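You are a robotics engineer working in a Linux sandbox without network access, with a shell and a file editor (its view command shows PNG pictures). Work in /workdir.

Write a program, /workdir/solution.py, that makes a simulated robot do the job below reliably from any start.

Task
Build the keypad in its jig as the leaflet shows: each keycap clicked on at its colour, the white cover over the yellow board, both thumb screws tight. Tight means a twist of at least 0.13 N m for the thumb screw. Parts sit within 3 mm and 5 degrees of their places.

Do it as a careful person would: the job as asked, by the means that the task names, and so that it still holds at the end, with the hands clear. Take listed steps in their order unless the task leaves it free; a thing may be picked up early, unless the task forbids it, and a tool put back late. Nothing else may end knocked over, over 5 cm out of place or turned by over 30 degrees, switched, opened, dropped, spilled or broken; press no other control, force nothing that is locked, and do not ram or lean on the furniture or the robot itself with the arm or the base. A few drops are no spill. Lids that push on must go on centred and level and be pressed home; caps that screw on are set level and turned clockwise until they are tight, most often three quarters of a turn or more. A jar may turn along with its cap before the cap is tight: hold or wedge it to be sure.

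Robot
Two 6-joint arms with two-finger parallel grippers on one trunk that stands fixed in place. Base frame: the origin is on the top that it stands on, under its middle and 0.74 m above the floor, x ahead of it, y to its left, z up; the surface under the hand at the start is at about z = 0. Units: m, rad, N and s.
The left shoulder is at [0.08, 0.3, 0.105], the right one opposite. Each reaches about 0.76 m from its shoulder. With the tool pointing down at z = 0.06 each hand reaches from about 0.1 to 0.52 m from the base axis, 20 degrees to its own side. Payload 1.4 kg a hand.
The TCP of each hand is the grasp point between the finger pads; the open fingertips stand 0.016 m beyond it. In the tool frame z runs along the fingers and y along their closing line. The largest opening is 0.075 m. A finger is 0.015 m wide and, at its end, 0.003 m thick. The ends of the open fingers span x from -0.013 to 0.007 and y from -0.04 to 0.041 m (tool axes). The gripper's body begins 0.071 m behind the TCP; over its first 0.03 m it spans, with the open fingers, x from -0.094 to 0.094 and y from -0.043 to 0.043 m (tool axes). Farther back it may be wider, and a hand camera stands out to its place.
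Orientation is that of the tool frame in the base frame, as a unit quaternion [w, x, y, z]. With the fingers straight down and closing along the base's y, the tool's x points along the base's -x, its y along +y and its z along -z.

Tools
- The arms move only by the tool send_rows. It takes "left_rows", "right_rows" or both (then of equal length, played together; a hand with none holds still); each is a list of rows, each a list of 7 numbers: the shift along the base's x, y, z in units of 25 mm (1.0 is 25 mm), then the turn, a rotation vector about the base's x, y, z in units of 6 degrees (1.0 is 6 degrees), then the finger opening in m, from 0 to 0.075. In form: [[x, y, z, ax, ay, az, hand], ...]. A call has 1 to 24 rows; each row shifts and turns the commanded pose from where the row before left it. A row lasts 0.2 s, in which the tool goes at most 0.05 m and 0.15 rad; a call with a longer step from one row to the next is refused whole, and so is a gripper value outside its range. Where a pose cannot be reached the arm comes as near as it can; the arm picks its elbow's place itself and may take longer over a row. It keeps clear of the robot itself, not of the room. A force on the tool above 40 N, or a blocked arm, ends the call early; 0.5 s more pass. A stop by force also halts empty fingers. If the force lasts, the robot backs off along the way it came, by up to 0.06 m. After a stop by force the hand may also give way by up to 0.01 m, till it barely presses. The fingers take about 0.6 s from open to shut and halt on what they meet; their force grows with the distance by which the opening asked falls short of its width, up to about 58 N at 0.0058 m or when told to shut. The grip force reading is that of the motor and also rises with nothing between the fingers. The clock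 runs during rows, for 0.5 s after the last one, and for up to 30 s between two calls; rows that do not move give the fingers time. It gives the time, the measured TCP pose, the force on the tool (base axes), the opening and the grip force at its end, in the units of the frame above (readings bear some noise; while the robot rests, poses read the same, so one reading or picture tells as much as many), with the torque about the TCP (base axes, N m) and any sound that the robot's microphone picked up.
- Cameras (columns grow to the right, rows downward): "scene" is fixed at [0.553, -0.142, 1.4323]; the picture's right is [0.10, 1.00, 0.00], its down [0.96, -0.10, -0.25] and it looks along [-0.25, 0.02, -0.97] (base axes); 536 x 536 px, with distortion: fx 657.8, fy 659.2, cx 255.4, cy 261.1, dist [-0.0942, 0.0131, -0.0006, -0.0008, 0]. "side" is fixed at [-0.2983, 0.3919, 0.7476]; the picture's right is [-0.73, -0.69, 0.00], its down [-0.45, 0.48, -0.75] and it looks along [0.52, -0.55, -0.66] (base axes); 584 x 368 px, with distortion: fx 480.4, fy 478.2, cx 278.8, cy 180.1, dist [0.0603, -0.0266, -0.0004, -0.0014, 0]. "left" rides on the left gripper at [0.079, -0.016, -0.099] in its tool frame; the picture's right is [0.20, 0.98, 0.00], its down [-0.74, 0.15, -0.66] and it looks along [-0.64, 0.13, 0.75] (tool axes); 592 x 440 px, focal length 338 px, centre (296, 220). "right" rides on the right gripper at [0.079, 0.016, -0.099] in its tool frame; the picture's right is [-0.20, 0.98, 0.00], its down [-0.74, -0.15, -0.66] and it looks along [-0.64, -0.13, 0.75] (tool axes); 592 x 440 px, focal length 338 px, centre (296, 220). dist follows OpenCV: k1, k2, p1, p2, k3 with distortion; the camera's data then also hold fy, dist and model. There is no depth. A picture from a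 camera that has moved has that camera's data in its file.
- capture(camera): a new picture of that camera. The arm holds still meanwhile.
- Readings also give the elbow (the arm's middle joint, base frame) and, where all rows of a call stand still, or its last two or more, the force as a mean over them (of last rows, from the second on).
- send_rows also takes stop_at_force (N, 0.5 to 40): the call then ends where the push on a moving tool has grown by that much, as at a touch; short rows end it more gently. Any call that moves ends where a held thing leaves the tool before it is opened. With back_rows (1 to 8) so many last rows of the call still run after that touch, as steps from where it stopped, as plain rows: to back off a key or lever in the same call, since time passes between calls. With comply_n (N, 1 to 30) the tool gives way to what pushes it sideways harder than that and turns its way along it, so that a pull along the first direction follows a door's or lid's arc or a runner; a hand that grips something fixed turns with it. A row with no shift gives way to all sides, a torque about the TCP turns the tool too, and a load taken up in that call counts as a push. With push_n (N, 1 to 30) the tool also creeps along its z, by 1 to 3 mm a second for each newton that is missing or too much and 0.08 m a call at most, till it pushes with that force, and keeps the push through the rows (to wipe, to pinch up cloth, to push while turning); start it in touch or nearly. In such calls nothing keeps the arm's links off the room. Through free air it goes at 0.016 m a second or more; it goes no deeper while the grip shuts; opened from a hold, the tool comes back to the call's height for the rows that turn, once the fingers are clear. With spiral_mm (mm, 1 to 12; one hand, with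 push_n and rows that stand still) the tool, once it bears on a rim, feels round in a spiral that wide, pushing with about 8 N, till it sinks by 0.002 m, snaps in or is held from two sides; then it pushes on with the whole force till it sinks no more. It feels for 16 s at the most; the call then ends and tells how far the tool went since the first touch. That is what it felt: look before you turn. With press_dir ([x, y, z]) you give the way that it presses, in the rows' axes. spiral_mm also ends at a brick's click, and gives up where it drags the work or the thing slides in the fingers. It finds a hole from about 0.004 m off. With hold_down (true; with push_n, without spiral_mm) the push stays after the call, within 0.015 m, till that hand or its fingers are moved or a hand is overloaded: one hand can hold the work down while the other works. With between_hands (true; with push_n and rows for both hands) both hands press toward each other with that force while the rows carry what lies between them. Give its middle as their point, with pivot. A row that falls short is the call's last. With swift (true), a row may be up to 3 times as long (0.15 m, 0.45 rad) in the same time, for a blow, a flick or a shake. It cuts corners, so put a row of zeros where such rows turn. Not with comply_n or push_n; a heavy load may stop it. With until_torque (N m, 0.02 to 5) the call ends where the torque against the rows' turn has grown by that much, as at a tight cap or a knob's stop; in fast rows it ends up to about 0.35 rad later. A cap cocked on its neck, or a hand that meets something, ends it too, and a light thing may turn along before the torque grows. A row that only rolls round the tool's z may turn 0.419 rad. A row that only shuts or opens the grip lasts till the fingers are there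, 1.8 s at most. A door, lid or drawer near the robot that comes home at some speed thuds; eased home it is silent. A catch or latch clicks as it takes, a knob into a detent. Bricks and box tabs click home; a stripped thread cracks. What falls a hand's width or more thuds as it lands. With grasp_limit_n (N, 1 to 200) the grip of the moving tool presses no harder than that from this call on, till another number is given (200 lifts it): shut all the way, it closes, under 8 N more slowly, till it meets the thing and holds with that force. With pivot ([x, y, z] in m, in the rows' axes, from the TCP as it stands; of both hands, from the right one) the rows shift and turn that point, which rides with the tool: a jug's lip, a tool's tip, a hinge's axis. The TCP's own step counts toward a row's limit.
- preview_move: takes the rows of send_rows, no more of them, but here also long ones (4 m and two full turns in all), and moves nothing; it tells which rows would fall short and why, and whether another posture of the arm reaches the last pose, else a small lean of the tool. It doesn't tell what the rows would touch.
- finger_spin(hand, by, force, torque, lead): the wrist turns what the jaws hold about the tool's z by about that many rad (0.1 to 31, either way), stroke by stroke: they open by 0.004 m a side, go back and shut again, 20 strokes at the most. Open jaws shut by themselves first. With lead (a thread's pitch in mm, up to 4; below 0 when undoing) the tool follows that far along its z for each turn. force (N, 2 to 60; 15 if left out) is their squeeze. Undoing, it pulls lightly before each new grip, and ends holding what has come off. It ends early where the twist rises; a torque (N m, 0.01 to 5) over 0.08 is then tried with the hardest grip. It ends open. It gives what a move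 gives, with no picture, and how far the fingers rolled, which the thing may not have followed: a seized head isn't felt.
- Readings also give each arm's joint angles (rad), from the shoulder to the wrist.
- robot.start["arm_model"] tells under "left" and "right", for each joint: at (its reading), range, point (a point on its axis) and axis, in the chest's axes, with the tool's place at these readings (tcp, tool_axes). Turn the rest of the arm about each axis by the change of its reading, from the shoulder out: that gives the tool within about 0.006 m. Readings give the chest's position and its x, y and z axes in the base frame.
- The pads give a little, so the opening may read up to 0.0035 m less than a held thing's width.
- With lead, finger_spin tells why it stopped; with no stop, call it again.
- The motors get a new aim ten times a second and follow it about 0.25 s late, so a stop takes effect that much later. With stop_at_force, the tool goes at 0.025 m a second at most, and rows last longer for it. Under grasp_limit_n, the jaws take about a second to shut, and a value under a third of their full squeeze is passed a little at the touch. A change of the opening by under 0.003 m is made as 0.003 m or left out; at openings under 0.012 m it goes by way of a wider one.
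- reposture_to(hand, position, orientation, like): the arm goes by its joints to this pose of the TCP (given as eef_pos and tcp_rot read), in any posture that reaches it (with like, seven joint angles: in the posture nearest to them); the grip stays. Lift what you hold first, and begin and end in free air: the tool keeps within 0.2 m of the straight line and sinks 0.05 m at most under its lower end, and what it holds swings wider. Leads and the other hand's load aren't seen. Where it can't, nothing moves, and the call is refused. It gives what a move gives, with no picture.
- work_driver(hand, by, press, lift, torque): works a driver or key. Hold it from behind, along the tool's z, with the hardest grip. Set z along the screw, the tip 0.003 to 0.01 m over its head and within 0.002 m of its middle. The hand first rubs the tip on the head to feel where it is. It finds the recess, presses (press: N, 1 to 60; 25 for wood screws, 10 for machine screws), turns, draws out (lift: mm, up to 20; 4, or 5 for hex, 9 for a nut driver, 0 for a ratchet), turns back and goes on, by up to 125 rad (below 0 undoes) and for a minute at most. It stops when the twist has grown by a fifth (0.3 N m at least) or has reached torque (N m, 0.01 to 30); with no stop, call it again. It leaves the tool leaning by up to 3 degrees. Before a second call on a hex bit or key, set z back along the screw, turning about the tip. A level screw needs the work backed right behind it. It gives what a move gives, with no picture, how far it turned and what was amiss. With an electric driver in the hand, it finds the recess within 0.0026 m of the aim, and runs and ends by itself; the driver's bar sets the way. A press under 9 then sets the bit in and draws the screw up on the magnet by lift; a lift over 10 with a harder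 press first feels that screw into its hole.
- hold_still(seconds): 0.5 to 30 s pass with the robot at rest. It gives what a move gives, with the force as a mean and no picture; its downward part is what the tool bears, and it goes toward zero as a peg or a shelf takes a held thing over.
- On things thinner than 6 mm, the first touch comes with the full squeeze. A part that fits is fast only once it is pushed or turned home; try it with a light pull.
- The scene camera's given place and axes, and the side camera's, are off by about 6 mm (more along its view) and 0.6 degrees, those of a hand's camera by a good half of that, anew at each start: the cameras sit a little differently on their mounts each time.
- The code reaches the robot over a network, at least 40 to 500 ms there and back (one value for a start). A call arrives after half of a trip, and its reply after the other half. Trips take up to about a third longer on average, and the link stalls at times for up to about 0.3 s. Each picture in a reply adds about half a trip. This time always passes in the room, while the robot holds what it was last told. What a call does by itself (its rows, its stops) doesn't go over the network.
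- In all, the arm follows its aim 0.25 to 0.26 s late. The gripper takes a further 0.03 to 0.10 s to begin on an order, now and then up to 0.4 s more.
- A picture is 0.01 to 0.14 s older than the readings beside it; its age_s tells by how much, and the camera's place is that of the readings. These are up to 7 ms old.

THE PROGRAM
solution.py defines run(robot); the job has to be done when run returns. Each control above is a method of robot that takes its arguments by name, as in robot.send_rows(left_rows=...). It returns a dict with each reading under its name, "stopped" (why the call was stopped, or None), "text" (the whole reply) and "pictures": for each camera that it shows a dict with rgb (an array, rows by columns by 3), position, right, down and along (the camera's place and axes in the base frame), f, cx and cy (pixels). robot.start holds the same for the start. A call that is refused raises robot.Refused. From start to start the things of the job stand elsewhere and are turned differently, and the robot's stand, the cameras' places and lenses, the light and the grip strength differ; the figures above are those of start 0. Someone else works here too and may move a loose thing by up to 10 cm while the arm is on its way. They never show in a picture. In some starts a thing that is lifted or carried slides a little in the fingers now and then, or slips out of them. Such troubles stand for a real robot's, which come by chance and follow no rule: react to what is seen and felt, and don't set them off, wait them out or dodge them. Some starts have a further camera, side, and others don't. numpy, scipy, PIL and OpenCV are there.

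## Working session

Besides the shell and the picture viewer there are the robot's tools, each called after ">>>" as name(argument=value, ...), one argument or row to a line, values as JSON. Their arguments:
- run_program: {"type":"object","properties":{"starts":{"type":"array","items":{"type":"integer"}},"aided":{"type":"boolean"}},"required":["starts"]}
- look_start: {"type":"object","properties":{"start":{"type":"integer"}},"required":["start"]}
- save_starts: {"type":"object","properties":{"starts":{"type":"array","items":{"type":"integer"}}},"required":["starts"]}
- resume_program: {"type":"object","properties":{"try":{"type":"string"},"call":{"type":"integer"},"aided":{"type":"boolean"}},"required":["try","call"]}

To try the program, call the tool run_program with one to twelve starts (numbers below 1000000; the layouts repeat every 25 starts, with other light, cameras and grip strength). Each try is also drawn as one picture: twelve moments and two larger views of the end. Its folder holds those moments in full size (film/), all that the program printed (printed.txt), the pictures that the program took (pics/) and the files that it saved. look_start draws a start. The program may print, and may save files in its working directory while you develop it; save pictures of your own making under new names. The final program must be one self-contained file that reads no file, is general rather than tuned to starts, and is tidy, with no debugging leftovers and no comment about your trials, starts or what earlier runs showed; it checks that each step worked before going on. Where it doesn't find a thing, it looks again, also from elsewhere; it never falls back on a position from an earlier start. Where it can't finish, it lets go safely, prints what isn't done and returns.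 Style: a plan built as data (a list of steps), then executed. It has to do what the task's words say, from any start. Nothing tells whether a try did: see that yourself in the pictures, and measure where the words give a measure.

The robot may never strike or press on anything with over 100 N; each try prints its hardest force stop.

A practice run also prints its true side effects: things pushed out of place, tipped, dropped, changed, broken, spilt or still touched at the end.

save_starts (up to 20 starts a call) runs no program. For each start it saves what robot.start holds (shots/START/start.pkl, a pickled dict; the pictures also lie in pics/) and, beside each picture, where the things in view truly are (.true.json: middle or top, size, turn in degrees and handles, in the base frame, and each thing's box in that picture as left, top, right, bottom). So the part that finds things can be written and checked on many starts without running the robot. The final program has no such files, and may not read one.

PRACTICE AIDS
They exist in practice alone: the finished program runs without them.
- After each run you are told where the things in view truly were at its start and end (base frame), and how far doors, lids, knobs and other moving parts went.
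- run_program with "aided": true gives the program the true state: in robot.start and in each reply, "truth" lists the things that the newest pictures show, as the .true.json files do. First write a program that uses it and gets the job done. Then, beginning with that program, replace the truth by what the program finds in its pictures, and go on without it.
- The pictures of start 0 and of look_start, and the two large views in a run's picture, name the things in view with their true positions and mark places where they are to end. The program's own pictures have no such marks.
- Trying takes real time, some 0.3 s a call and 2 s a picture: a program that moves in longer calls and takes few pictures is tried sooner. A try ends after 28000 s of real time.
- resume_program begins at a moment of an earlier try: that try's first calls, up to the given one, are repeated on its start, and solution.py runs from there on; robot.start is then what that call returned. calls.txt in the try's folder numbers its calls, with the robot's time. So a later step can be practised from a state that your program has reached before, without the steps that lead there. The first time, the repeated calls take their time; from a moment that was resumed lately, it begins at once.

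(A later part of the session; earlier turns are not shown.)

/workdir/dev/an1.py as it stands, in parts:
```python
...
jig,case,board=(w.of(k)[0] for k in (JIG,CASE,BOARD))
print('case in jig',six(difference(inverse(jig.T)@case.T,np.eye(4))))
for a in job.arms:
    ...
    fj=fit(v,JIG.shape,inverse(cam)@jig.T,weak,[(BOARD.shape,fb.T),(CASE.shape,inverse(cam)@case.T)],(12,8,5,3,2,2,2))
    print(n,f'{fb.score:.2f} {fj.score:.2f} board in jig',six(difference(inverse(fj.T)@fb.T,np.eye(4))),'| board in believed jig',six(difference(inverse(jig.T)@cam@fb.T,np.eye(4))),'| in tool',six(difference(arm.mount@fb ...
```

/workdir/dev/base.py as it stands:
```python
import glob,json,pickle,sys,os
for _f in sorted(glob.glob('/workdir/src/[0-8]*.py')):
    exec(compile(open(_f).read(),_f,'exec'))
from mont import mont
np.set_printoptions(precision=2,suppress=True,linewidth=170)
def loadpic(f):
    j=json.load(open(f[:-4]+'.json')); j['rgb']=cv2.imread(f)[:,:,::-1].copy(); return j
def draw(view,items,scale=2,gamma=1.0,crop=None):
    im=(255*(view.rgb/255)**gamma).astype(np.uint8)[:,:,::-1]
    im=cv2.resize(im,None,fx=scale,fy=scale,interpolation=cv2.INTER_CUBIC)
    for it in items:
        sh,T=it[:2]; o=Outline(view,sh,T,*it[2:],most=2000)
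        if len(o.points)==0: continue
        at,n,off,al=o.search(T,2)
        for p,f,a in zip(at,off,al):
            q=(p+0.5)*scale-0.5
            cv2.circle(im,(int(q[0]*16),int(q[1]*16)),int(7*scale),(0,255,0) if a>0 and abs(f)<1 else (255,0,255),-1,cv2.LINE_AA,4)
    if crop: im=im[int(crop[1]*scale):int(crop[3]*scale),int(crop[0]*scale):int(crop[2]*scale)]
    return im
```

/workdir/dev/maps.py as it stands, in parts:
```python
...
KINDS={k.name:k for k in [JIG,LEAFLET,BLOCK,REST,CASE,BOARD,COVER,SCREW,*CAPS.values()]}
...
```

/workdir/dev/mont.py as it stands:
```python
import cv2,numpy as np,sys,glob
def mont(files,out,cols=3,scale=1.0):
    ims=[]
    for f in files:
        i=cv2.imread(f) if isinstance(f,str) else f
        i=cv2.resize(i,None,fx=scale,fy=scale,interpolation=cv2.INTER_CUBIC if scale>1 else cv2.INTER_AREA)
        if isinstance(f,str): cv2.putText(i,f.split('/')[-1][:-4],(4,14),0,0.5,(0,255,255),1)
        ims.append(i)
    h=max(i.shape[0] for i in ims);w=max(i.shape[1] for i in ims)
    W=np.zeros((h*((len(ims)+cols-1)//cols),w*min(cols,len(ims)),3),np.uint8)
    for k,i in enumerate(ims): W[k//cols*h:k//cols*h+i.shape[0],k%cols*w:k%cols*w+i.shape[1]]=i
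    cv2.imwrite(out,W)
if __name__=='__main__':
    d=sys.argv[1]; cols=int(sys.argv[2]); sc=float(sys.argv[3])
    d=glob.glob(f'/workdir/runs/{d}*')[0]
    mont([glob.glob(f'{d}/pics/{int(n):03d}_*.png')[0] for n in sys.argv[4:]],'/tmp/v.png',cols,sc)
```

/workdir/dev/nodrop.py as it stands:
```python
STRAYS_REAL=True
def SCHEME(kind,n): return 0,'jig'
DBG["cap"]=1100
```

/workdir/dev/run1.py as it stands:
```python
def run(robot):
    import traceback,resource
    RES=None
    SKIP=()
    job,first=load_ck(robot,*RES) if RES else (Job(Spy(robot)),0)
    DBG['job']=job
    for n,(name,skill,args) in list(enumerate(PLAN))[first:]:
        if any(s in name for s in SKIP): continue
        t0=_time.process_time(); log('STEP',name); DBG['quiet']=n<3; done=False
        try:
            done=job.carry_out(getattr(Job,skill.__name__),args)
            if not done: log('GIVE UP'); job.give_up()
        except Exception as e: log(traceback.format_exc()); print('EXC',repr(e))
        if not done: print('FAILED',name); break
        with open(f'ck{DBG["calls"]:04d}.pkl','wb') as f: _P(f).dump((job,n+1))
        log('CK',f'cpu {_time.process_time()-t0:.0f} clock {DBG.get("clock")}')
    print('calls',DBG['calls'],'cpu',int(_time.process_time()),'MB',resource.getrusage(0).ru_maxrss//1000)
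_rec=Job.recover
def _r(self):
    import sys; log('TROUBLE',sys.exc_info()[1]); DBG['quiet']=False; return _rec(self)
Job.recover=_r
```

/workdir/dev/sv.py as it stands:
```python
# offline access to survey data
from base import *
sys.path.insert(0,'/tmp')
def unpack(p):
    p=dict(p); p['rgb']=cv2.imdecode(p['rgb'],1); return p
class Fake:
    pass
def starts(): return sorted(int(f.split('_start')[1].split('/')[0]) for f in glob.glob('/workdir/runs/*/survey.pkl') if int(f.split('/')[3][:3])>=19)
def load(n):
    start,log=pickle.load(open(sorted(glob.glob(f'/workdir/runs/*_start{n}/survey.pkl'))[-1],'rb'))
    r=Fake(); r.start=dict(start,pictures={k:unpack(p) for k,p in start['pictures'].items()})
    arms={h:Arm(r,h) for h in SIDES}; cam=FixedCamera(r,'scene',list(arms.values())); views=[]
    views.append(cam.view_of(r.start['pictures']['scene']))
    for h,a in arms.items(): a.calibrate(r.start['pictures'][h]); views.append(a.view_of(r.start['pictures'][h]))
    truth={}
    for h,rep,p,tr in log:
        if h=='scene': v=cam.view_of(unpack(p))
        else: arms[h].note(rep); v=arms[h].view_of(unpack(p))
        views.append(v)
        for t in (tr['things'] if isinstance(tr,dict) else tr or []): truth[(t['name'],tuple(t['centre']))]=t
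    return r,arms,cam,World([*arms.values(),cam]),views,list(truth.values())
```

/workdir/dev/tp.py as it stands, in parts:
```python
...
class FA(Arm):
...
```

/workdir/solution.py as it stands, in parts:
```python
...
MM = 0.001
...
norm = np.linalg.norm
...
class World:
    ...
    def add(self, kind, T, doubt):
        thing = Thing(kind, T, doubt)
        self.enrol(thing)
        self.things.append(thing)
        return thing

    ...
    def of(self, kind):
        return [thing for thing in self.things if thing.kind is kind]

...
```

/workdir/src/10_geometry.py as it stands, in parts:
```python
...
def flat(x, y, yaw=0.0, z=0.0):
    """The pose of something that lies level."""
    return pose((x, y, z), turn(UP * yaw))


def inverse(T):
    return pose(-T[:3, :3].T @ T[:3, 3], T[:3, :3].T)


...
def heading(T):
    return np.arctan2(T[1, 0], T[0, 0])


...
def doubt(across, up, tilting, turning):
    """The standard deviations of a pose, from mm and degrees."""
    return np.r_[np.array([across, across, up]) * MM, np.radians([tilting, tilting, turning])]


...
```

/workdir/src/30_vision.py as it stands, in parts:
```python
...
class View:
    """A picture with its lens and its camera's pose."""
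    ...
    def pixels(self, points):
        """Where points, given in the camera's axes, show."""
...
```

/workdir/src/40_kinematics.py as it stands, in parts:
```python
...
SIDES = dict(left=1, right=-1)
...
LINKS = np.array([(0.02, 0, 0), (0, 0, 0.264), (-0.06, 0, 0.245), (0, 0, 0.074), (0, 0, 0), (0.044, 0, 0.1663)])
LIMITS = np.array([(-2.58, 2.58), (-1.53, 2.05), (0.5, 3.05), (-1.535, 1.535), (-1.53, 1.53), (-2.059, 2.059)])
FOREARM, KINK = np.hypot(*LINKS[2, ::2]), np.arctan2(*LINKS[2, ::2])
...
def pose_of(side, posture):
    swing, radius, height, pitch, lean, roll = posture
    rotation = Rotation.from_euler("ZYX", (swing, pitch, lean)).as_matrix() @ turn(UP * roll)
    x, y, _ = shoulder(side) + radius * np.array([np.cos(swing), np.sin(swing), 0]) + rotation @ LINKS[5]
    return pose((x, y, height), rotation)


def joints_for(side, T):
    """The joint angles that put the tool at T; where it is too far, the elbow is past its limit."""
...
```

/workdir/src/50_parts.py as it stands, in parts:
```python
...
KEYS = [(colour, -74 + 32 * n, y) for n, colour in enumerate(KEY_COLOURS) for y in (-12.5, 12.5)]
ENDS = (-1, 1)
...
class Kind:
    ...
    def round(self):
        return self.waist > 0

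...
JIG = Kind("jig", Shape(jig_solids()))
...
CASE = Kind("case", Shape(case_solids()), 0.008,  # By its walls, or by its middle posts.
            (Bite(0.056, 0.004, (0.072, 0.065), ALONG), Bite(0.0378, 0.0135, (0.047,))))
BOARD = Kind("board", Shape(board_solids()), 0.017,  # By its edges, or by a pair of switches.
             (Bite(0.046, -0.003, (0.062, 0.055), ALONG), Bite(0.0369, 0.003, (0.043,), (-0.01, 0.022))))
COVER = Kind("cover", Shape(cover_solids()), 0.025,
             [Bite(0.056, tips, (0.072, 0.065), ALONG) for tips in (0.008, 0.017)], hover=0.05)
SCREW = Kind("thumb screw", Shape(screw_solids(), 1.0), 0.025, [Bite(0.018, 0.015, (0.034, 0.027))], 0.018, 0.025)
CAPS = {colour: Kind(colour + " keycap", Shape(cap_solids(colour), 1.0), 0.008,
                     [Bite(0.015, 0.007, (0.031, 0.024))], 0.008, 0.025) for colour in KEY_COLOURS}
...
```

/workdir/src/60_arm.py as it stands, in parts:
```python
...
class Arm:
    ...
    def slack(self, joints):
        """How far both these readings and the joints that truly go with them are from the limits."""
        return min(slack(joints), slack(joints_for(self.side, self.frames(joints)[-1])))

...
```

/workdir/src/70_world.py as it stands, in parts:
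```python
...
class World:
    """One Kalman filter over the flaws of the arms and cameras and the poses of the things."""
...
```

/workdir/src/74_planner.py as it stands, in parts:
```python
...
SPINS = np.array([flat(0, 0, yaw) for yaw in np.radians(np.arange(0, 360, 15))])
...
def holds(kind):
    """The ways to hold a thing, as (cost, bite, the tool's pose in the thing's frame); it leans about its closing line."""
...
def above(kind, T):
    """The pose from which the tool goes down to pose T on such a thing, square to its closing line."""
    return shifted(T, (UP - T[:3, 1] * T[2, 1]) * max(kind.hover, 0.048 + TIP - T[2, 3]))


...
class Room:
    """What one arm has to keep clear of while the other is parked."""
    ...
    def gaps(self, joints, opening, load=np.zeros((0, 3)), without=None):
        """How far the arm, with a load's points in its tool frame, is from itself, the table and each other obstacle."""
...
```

View /tmp/v.png

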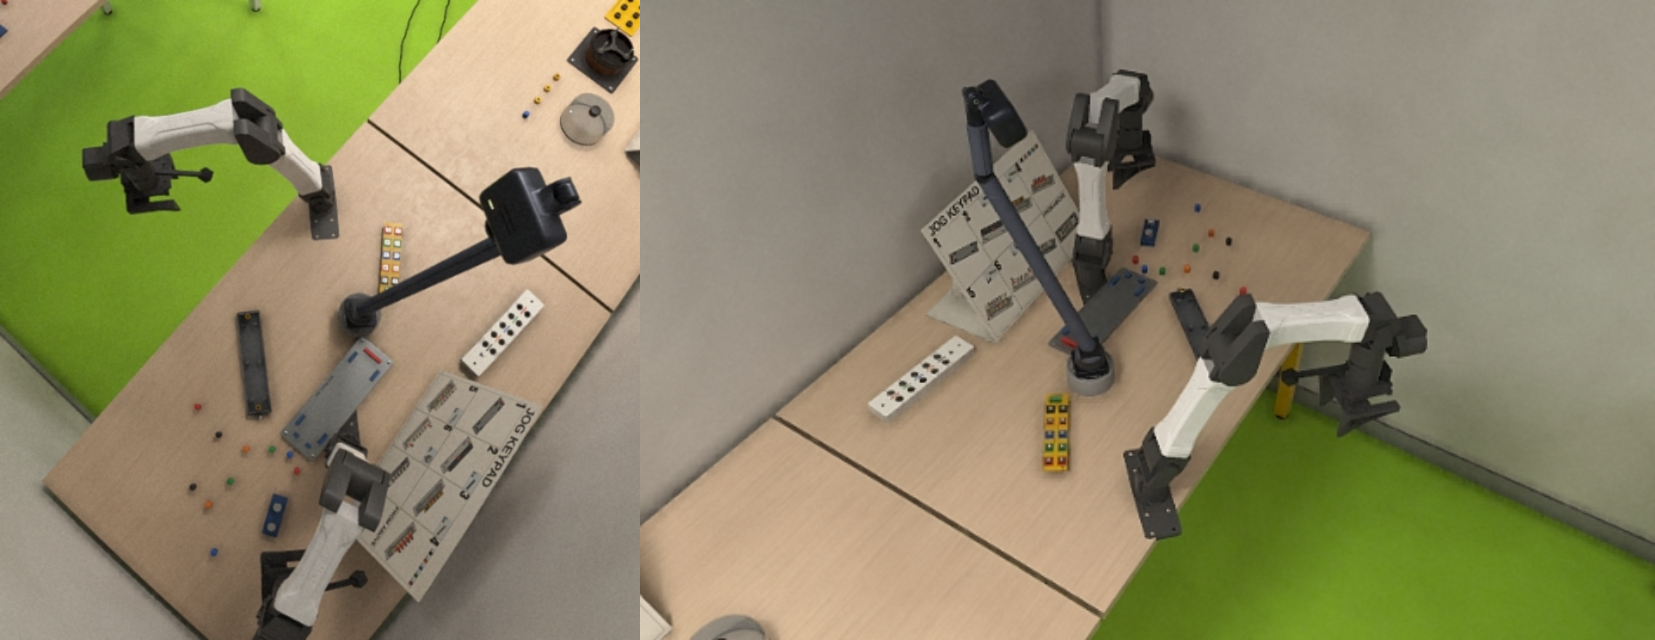

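```bash
cd /workdir/dev; ls -d ../runs/*start16 ../runs/*start41 2>/dev/null; cat t25.py; cat maps.py | head -30; python3 - <<'E'
import pickle,numpy as np
th,err,bare,table=pickle.load(open('/workdir/dev/worlds/41.pkl','rb'))
for n,T in th: print(n,(T[:3,3]*1e3).round(),round(np.degrees(np.arctan2(T[1,0],T[0,0]))))
print((table*1e3).round().tolist())
E
grep -rl leaflet ../shots/16/pics ../shots/41/pics 2>/dev/null
```

```text
../runs/022_start41
import sys,time; sys.path.insert(0,'/workdir/dev')
from sv import *
f=lambda T:f'({T[0,3]*1e3:.0f},{T[1,3]*1e3:.0f},{T[2,3]*1e3:.0f},{np.degrees(heading(T)):.0f})'
verbose='v' in sys.argv
LOG=[]
import base as _b
_ev=_b.evidence
def _e(w,v,t):
    r=_ev(w,v,t); LOG.append((t.kind.name,round(r,2),t.T[:2,3].copy())); return r
_b.evidence=_e
os.makedirs('/workdir/dev/worlds',exist_ok=True)
for n in [int(a) for a in sys.argv[1:] if a.isdigit()] or starts():
    r,arms,cam,w,allv,truth=load(n); P=lambda v:posture_of(v.eye.side,link_frames(v.eye.side,v.joints)[-1])
    views=allv[:3]+[v for v in allv[3:] if v.joints is None or (P(v)[1]<0.225 and P(v)[2]>0.135)]
    for e in (*arms.values(),cam): e.hue=table_hue(w,[v for v in views if v.eye is e])
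    t0=time.time(); LOG.clear(); miss=[]
    table=Overhead(w,views,0).table(); miss+=search(w,views,[JIG],within(table,CELLS)>0.02)
    o=Overhead(w,views,0); table=o.table(); on=within(table,CELLS)>0.02
    ls,T=o.leaflet(w.of(JIG)[0]); w.add(LEAFLET,T,doubt(5,0.2,0.05,1))
    for wanted in ([CASE,BOARD,COVER,BLOCK],[SCREW]*2+[*CAPS.values()]*2): left=search(w,views,wanted,on); miss+=left
    first=[k.name for k in miss if k is not BLOCK]
    if first: miss=search(w,allv,[k for k in miss if k is not BLOCK],on)
    out=[]; pairs=[]
    for t in w.things:
        c=[q for q in truth if q['name'].endswith({'case':'keypad case','board':'keypad board'}.get(t.kind.name,t.kind.name))]
        if c: Q=apply(t.T,(0.0065*(t.kind is CASE),0,0)); pairs.append((t,Q[:2],min(c,key=lambda q:norm(Q[:2]-q['centre'][:2]))))
    A=np.array([p[1] for p in pairs]); B=np.array([p[2]['centre'][:2] for p in pairs]); ok=norm(A-B,axis=1)<0.03; a0,b0=A[ok].mean(0),B[ok].mean(0)
    th=np.arctan2(((A[ok]-a0)[:,0]*(B[ok]-b0)[:,1]-(A[ok]-a0)[:,1]*(B[ok]-b0)[:,0]).sum(),((A[ok]-a0)*(B[ok]-b0)).sum()); R=turn(UP*th)[:2,:2]
    for t,Q,q in pairs:
        e=norm(R@(Q-a0)+b0-q['centre'][:2])*1e3; dy=0 if t.kind.round else np.degrees(wrap(heading(t.T)+th-np.radians(q['yaw'])))
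        if t.kind in (LEAFLET,BLOCK): dy=(dy+90)%180-90
        if e>4 or abs(dy)>2: out.append(f'{t.kind.name} ERR {e:.0f}mm {dy:.0f}d')
    sc=[(l[1],min(norm(l[2]-t.T[:2,3]) for t in w.of(SCREW)+w.of(JIG))<0.012) for l in LOG if l[0]=='thumb screw']
    print(n,'1st',first,'MISS',[k.name for k in miss],*out,'screws',[a for a,b in sc if b],'false',[a for a,b in sc if not b],'caps<.85',[l[1] for l in LOG if 'keycap' in l[0] and l[1]<.85],flush=True)
    pickle.dump(([(t.kind.name,t.T) for t in w.things],{h:a.error for h,a in arms.items()},o.bare>0.6,table),open(f'/workdir/dev/worlds/{n}.pkl','wb'))
import sys; sys.path.insert(0,'/workdir/dev')
from base import *
KINDS={k.name:k for k in [JIG,LEAFLET,BLOCK,REST,CASE,BOARD,COVER,SCREW,*CAPS.values()]}
COL={'jig':(140,140,140),'leaflet':(150,200,220),'screw block':(200,100,40),'case':(60,60,60),'board':(0,200,230),'cover':(255,255,255),'thumb screw':(255,0,255),'board rest':(90,90,90)}
for c in KEY_COLOURS: COL[c+' keycap']=COLOURS[c][::-1]
def px(p,s): return np.stack([(0.75-p[...,1])*s,(0.72-p[...,0])*s],-1).round().astype(np.int32)
def drawmap(things,table,s=260,bare=None):
    im=np.full((int(0.87*s),int(1.5*s),3),100,np.uint8)
    cv2.fillConvexPoly(im,px(table,s),(150,180,200))
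    for n,T in things:
        k=KINDS[n]; cv2.fillConvexPoly(im,cv2.convexHull(px(apply(T,k.shape.corners),s)),COL[n])
        if n in('jig','case','board','cover'): cv2.circle(im,tuple(map(int,px(apply(T,(0.12 if n!='board' else .08,0,0)),s))),3,(0,160,0),-1)
    for y in (-.3,.3):
        c=tuple(map(int,px(np.array([.06,y]),s))); cv2.circle(im,c,int(.036*s),(0,0,0),-1); cv2.circle(im,c,int(.46*s),(0,0,160),1)
    cv2.circle(im,tuple(map(int,px(np.zeros(2),s))),int(.048*s),(0,0,0),-1)
    return im
if __name__=='__main__':
    ims=[]
    for n in range(25,50):
        th,err,bare,table=pickle.load(open(f'/workdir/dev/worlds/{n}.pkl','rb'))
        im=drawmap(th,table); cv2.putText(im,str(n-25),(3,20),0,0.7,(0,0,255),2); ims.append(cv2.copyMakeBorder(im,1,1,1,1,0))
    ims+= [ims[0]*0]*3
    cv2.imwrite('/tmp/v.png',np.vstack([np.hstack(ims[i:i+4]) for i in range(0,28,4)]))
jig [ 65. 186.   0.] 44
leaflet [-24. 414.   0.] 108
case [254.  85.  -0.] 92
screw block [233. 436.   0.] -112
cover [-347.   71.    0.] 39
board [-100. -133.   13.] 79
blue keycap [187. 305.  -0.] 0
red keycap [174. 343.   0.] 0
green keycap [227. 289.   0.] 0
orange keycap [287. 283.  -0.] 0
blue keycap [376. 506.   0.] 0
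green keycap [328. 353.  -0.] 0
black keycap [347. 246.   0.] 0
black keycap [414. 359.  -0.] 0
thumb screw [241. 457.   4.] -112
thumb screw [224. 417.   4.] -112
orange keycap [382. 401.  -0.] 0
red keycap [393. 178.   0.] 0
[[-480.0, -57.0], [-480.0, -366.0], [-465.0, -369.0], [-30.0, -438.0], [-6.0, -438.0], [186.0, -258.0], [507.0, 60.0], [702.0, 255.0], [747.0, 303.0], [747.0, 345.0], [732.0, 363.0], [654.0, 444.0], [363.0, 741.0], [297.0, 807.0], [117.0, 807.0], [-24.0, 666.0], [-54.0, 633.0], [-63.0, 621.0]]
```

```bash
cd /workdir/dev; cat > h2.py <<'E'
from base import *
p=loadpic('/workdir/shots/16/pics/000_scene.png'); v=View(p)
def back(u,w,z):
    q=np.array([u,w])*536/640; xy=(q-v.centre)/v.focal
    for _ in range(8): xy=xy+(q-v.pixels(np.r_[xy,1]))/v.focal
    r=v.T[:3,:3]@np.r_[xy,1]; return v.T[:3,3]+r*(z-v.T[2,3])/r[2]
a,b=back(537,405,.265),back(417,602,.265); print(a,b,norm(a-b),(a+b)/2,np.degrees(np.arctan2(*(b-a)[1::-1])))
print(back(441,371,0))
E
python3 h2.py; python3 - <<'E'
import pickle
d=pickle.load(open('/workdir/shots/16/start.pkl','rb'))
print({k:d[k] for k in d if 'joint' in k or 'eef' in k})
for j in d['arm_model']['left']['joints'] if 'joints' in d['arm_model']['left'] else d['arm_model']['left']: print(j)
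E
```

```text
[-0.28  0.24  0.27] [-0.02  0.57  0.27] 0.41925721517013925 [-0.15  0.41  0.27] 51.05651096526682
[-0.18  0.15  0.  ]
{'left_eef_pos': [0.1575, 0.5371, 0.1299], 'left_joint angles': [-1.03, 0.023, 0.0, 1.785, 1.34, 1.578, -1.021], 'right_eef_pos': [0.3997, -0.2969, 0.1308], 'right_joint angles': [0.003, 0.435, 0.0, 1.271, 1.429, 1.564, 0.012]}
at
range
point
axis
slides
tcp
tool_axes
```

```bash
cd /workdir/dev; python3 - <<'E'
import pickle
d=pickle.load(open('/workdir/shots/16/start.pkl','rb'))
for s in ('left','right'):
  m=d['arm_model'][s]
  for k in ('at','range','axis'): print(s,k,m[k])
E
```

```text
left at [-1.0294, 0.02286, 0.0, 1.78547, 1.34111, 1.57795, -1.02067]
left range [[-2.58309, 3.01942], [-1.53589, 2.05949], [0.0, 0.0], [0.03491, 3.05433], [-1.53589, 1.53589], [0.03491, 3.10669], [-2.05949, 2.05949]]
left axis [[0.0, 0.0, -1.0], [-0.857, 0.5154, 0.0], [0.0, 0.0, 0.0], [-0.857, 0.5154, 0.0], [-0.857, 0.5154, 0.0], [0.5154, 0.8569, -0.0078], [0.0101, 0.003, 0.9999]]
right at [0.00349, 0.43389, 0.0, 1.27008, 1.4303, 1.56294, 0.01274]
right range [[-2.58309, 3.01942], [-1.53589, 2.05949], [0.0, 0.0], [0.03491, 3.05433], [-1.53589, 1.53589], [0.03491, 3.10669], [-2.05949, 2.05949]]
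right axis [[0.0, 0.0, 1.0], [-0.0036, 1.0, 0.0], [0.0, 0.0, 0.0], [-0.0036, 1.0, 0.0], [-0.0036, 1.0, 0.0], [-1.0, -0.0036, -0.0074], [0.0074, 0.0078, -0.9999]]
```

```bash
cd /workdir/dev; sed -i 's/LIMITS = np.array(\[(-2.58, 2.58)/LIMITS = np.array([(-3.0, 3.0)/' ../src/40_kinematics.py; python3 - <<'E'
from base import *
import pickle
th,err,bare,table=pickle.load(open('/workdir/dev/worlds/41.pkl','rb'))
th=[(n,flat(-0.152,0.405,np.radians(51)) if n=='leaflet' else T) for n,T in th]
pickle.dump((th,err,bare,table),open('/workdir/dev/worlds/50.pkl','wb'))
E
time python3 tp.py 25 v | tr '|' '\n'
```

```text
25 20s case: FAIL(254,85,92) 
 board: FAIL(-100,-133,79) 
 red k: L c0.0>0.6 
 red k: L c0.0>0.6 
 green: L c0.0>0.7 
 green: L c0.0>0.9 
 blue : L c0.3 l10>1.8 
 blue : FAIL(376,506,-0) 
 orang: FAIL(287,283,-0) 
 orang: FAIL(382,401,0) 
 black: L c1.4 l20>3.6 
 black: FAIL(414,359,0) 
 cover: FAIL(-347,71,39) 
 thumb: L c1.1>1.6 [4s] 
 thumb: L c1.4 l10>2.2 
 NOSTROKE 
 NOSTROKE
real	0m20.366s
user	0m20.156s
sys	0m0.112s
```

```bash
cd /workdir/dev; cat > h3.py <<'E'
src=open('/workdir/dev/tp.py').read(); exec(src.split('for n in [int')[0])
np.set_printoptions(precision=0,suppress=True,linewidth=200)
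th,err,bare,table=pickle.load(open('/workdir/dev/worlds/50.pkl','rb'))
arms=[FA(h,err[h]) for h in SIDES]; w=World([])
for name,T in th: w.add(KINDS[name],T,doubt(1,1,1,1))
walls=np.vstack([table,[(-.25,.3),(-.25,-.3)]])
for a in arms: a.parked=a.joints=joints_for(a.side,pose_of(a.side,(np.radians(40)*SIDES[a.side],.19,.15,np.pi,0,0)))
rooms=[Room(w,a,o,walls) for a,o in (arms,arms[::-1])]
J=w.of(JIG)[0].T
def report(name,kind,goal,thing,top=2):
    for room in rooms:
        res=[]
        for c,bite,hold in holds(kind):
            for S in (SPINS if kind.round else SPINS[:1]):
                T=goal@S@hold; P=np.array([T,above(kind,T)]); q=joints_for(room.arm.side,P)
                if slack(q).min()<0.02: continue
                g=np.minimum(*(room.gaps(e,min(bite.openings),without=thing) for e in q))
                res.append((g.min(),g,round(np.degrees(np.arcsin(T[2,0]))),round(np.degrees(heading(T))),slack(q).min(),(inverse(goal)@T)[0,3]))
        res.sort(key=lambda r:-r[0])
        print(name,room.arm.side,len(res),'ok',sum(r[0]>0.001 for r in res),*[f'| {r[0]*1e3:.0f} idx{r[1].argmin()} lean {r[2]} hd {r[3]} sl {r[4]:.2f} o {r[5]*1e3:.0f}' for r in res[:top]])
if __name__=='__main__':
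  case=w.of(CASE)[0]
  report('case at start',CASE,case.T,case); report('case in jig',CASE,J@flat(0,0,0,.008),case)
  b=w.of(BOARD)[0]; report('board start',BOARD,b.T,b); report('board in',BOARD,J@flat(0,0,0,.026),b)
  c=w.of(COVER)[0]; report('cover start',COVER,c.T,c); report('cover on',COVER,J@flat(0,0,0,.02),c)
  for col,x,y in KEYS: report(f'{col} {x} {y}',CAPS[col],J@flat(x*MM,y*MM,0,.0316),None)
  for e in ENDS: report(f'screw {e}',SCREW,J@flat(.106*e,0,0,.0365),None,3)
E
python3 h3.py
```

```text
case at start left 49 ok 45 | 36 idx2 lean 10 hd 92 sl 0.28 o -3 | 35 idx2 lean 0 hd 92 sl 0.44 o 0
case at start right 29 ok 24 | 31 idx4 lean -28 hd -88 sl 0.83 o -8 | 30 idx4 lean -20 hd -88 sl 0.64 o -5
case in jig left 82 ok 0 | -2 idx5 lean 0 hd 44 sl 0.42 o -55 | -3 idx0 lean 0 hd 44 sl 0.39 o -30
case in jig right 21 ok 0 | -10 idx5 lean -28 hd -136 sl 0.63 o -63 | -14 idx6 lean -20 hd -136 sl 0.49 o -60
board start left 28 ok 0 | -14 idx5 lean -36 hd 79 sl 1.05 o -1 | -15 idx5 lean -36 hd 79 sl 1.06 o -21
board start right 87 ok 4 | 19 idx2 lean 0 hd -101 sl 0.45 o -10 | 10 idx4 lean -10 hd -101 sl 0.54 o 19
board in left 93 ok 0 | -1 idx1 lean 0 hd 44 sl 0.35 o -30 | -2 idx5 lean 0 hd 44 sl 0.38 o -55
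board in right 23 ok 0 | -8 idx5 lean -28 hd -136 sl 0.59 o -63 | -15 idx6 lean -36 hd -136 sl 0.75 o -39
cover start left 38 ok 0 | -17 idx8 lean -28 hd 39 sl 0.32 o 63 | -18 idx4 lean -20 hd 39 sl 0.34 o 60
cover start right 0 ok 0
cover on left 108 ok 1 | 1 idx0 lean -10 hd 44 sl 0.33 o -52 | 1 idx5 lean 0 hd 44 sl 0.26 o -55
cover on right 30 ok 0 | -13 idx6 lean -36 hd -136 sl 0.64 o -39 | -13 idx6 lean -28 hd -136 sl 0.48 o -63
red -74 -12.5 left 148 ok 90 | 24 idx7 lean -36 hd 119 sl 0.47 o 2 | 23 idx7 lean 36 hd -46 sl 0.34 o 0
red -74 -12.5 right 95 ok 10 | 8 idx5 lean 20 hd 149 sl 0.07 o 1 | 8 idx5 lean -36 hd -31 sl 0.69 o 2
red -74 12.5 left 150 ok 95 | 24 idx7 lean 36 hd 164 sl 0.25 o 5 | 23 idx7 lean 28 hd 164 sl 0.28 o 4
red -74 12.5 right 83 ok 3 | 6 idx6 lean 36 hd 149 sl 0.06 o 2 | 5 idx6 lean 28 hd 149 sl 0.04 o 2
green -42 -12.5 left 154 ok 98 | 26 idx5 lean 28 hd 134 sl 0.15 o 0 | 24 idx1 lean 36 hd 149 sl 0.13 o 2
green -42 -12.5 right 83 ok 8 | 6 idx6 lean -36 hd -61 sl 0.97 o -2 | 5 idx6 lean 36 hd 149 sl 0.18 o 2
green -42 12.5 left 154 ok 77 | 16 idx1 lean 28 hd 29 sl 0.14 o -7 | 14 idx0 lean 36 hd 14 sl 0.12 o -8
green -42 12.5 right 71 ok 0 | -6 idx6 lean 36 hd 149 sl 0.11 o 2 | -6 idx6 lean 28 hd 149 sl 0.09 o 2
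blue -10 -12.5 left 156 ok 15 | 11 idx1 lean 36 hd 119 sl 0.05 o -2 | 10 idx1 lean 20 hd 104 sl 0.17 o -3
blue -10 -12.5 right 64 ok 0 | -7 idx5 lean -36 hd -91 sl 1.05 o -7 | -9 idx6 lean -36 hd -76 sl 1.01 o -5
blue -10 12.5 left 147 ok 0 | -4 idx0 lean 36 hd 104 sl 0.06 o -5 | -4 idx1 lean 20 hd 89 sl 0.17 o -4
blue -10 12.5 right 49 ok 0 | -23 idx6 lean -36 hd -91 sl 1.02 o -7 | -25 idx6 lean -36 hd -106 sl 0.98 o -8
orange 22 -12.5 left 153 ok 2 | 2 idx1 lean 36 hd 119 sl 0.06 o -2 | 2 idx0 lean 36 hd 134 sl 0.07 o 0
orange 22 -12.5 right 45 ok 0 | -22 idx6 lean -36 hd -61 sl 0.85 o -2 | -23 idx6 lean -36 hd -76 sl 0.96 o -5
orange 22 12.5 left 131 ok 0 | -17 idx0 lean 36 hd 119 sl 0.07 o -2 | -18 idx0 lean 36 hd 104 sl 0.07 o -5
orange 22 12.5 right 38 ok 0 | -39 idx6 lean -36 hd -61 sl 0.83 o -2 | -39 idx6 lean -28 hd -61 sl 0.59 o -2
black 54 -12.5 left 145 ok 17 | 11 idx0 lean 36 hd 179 sl 0.11 o 7 | 10 idx1 lean 36 hd 164 sl 0.09 o 5
black 54 -12.5 right 33 ok 0 | -20 idx6 lean -36 hd -31 sl 0.22 o 2 | -21 idx6 lean -36 hd -46 sl 0.55 o 0
black 54 12.5 left 117 ok 0 | -6 idx0 lean 36 hd 179 sl 0.10 o 7 | -8 idx1 lean 28 hd 179 sl 0.12 o 5
black 54 12.5 right 22 ok 0 | -37 idx6 lean -36 hd -46 sl 0.44 o 0 | -37 idx6 lean -36 hd -91 sl 0.81 o -7
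screw -1 left 138 ok 67 | 31 idx7 lean 36 hd -46 sl 0.33 o -0 | 30 idx7 lean 28 hd -46 sl 0.36 o -0 | 27 idx5 lean 20 hd -31 sl 0.31 o -1
screw -1 right 92 ok 0 | 1 idx6 lean -28 hd -31 sl 0.58 o 2 | 0 idx5 lean -28 hd -46 sl 0.71 o 0 | 0 idx6 lean 20 hd 179 sl 0.25 o 4
screw 1 left 114 ok 21 | 16 idx0 lean 36 hd 179 sl 0.02 o 7 | 13 idx0 lean 28 hd 179 sl 0.06 o 5 | 12 idx0 lean 36 hd -166 sl 0.03 o 8
screw 1 right 6 ok 0 | -27 idx6 lean -36 hd -61 sl 0.18 o -2 | -38 idx6 lean -36 hd -76 sl 0.41 o -5 | -46 idx6 lean -36 hd -121 sl 0.41 o -9
```

```bash
cd /workdir; sed -i 's/LIMITS = np.array(\[(-3.0, 3.0)/LIMITS = np.array([(-2.58, 2.58)/' src/40_kinematics.py; dev/mk.sh dev/debug.py dev/trace.py dev/nodrop.py dev/drop.py dev/run1.py
```

```text
(no output)
```

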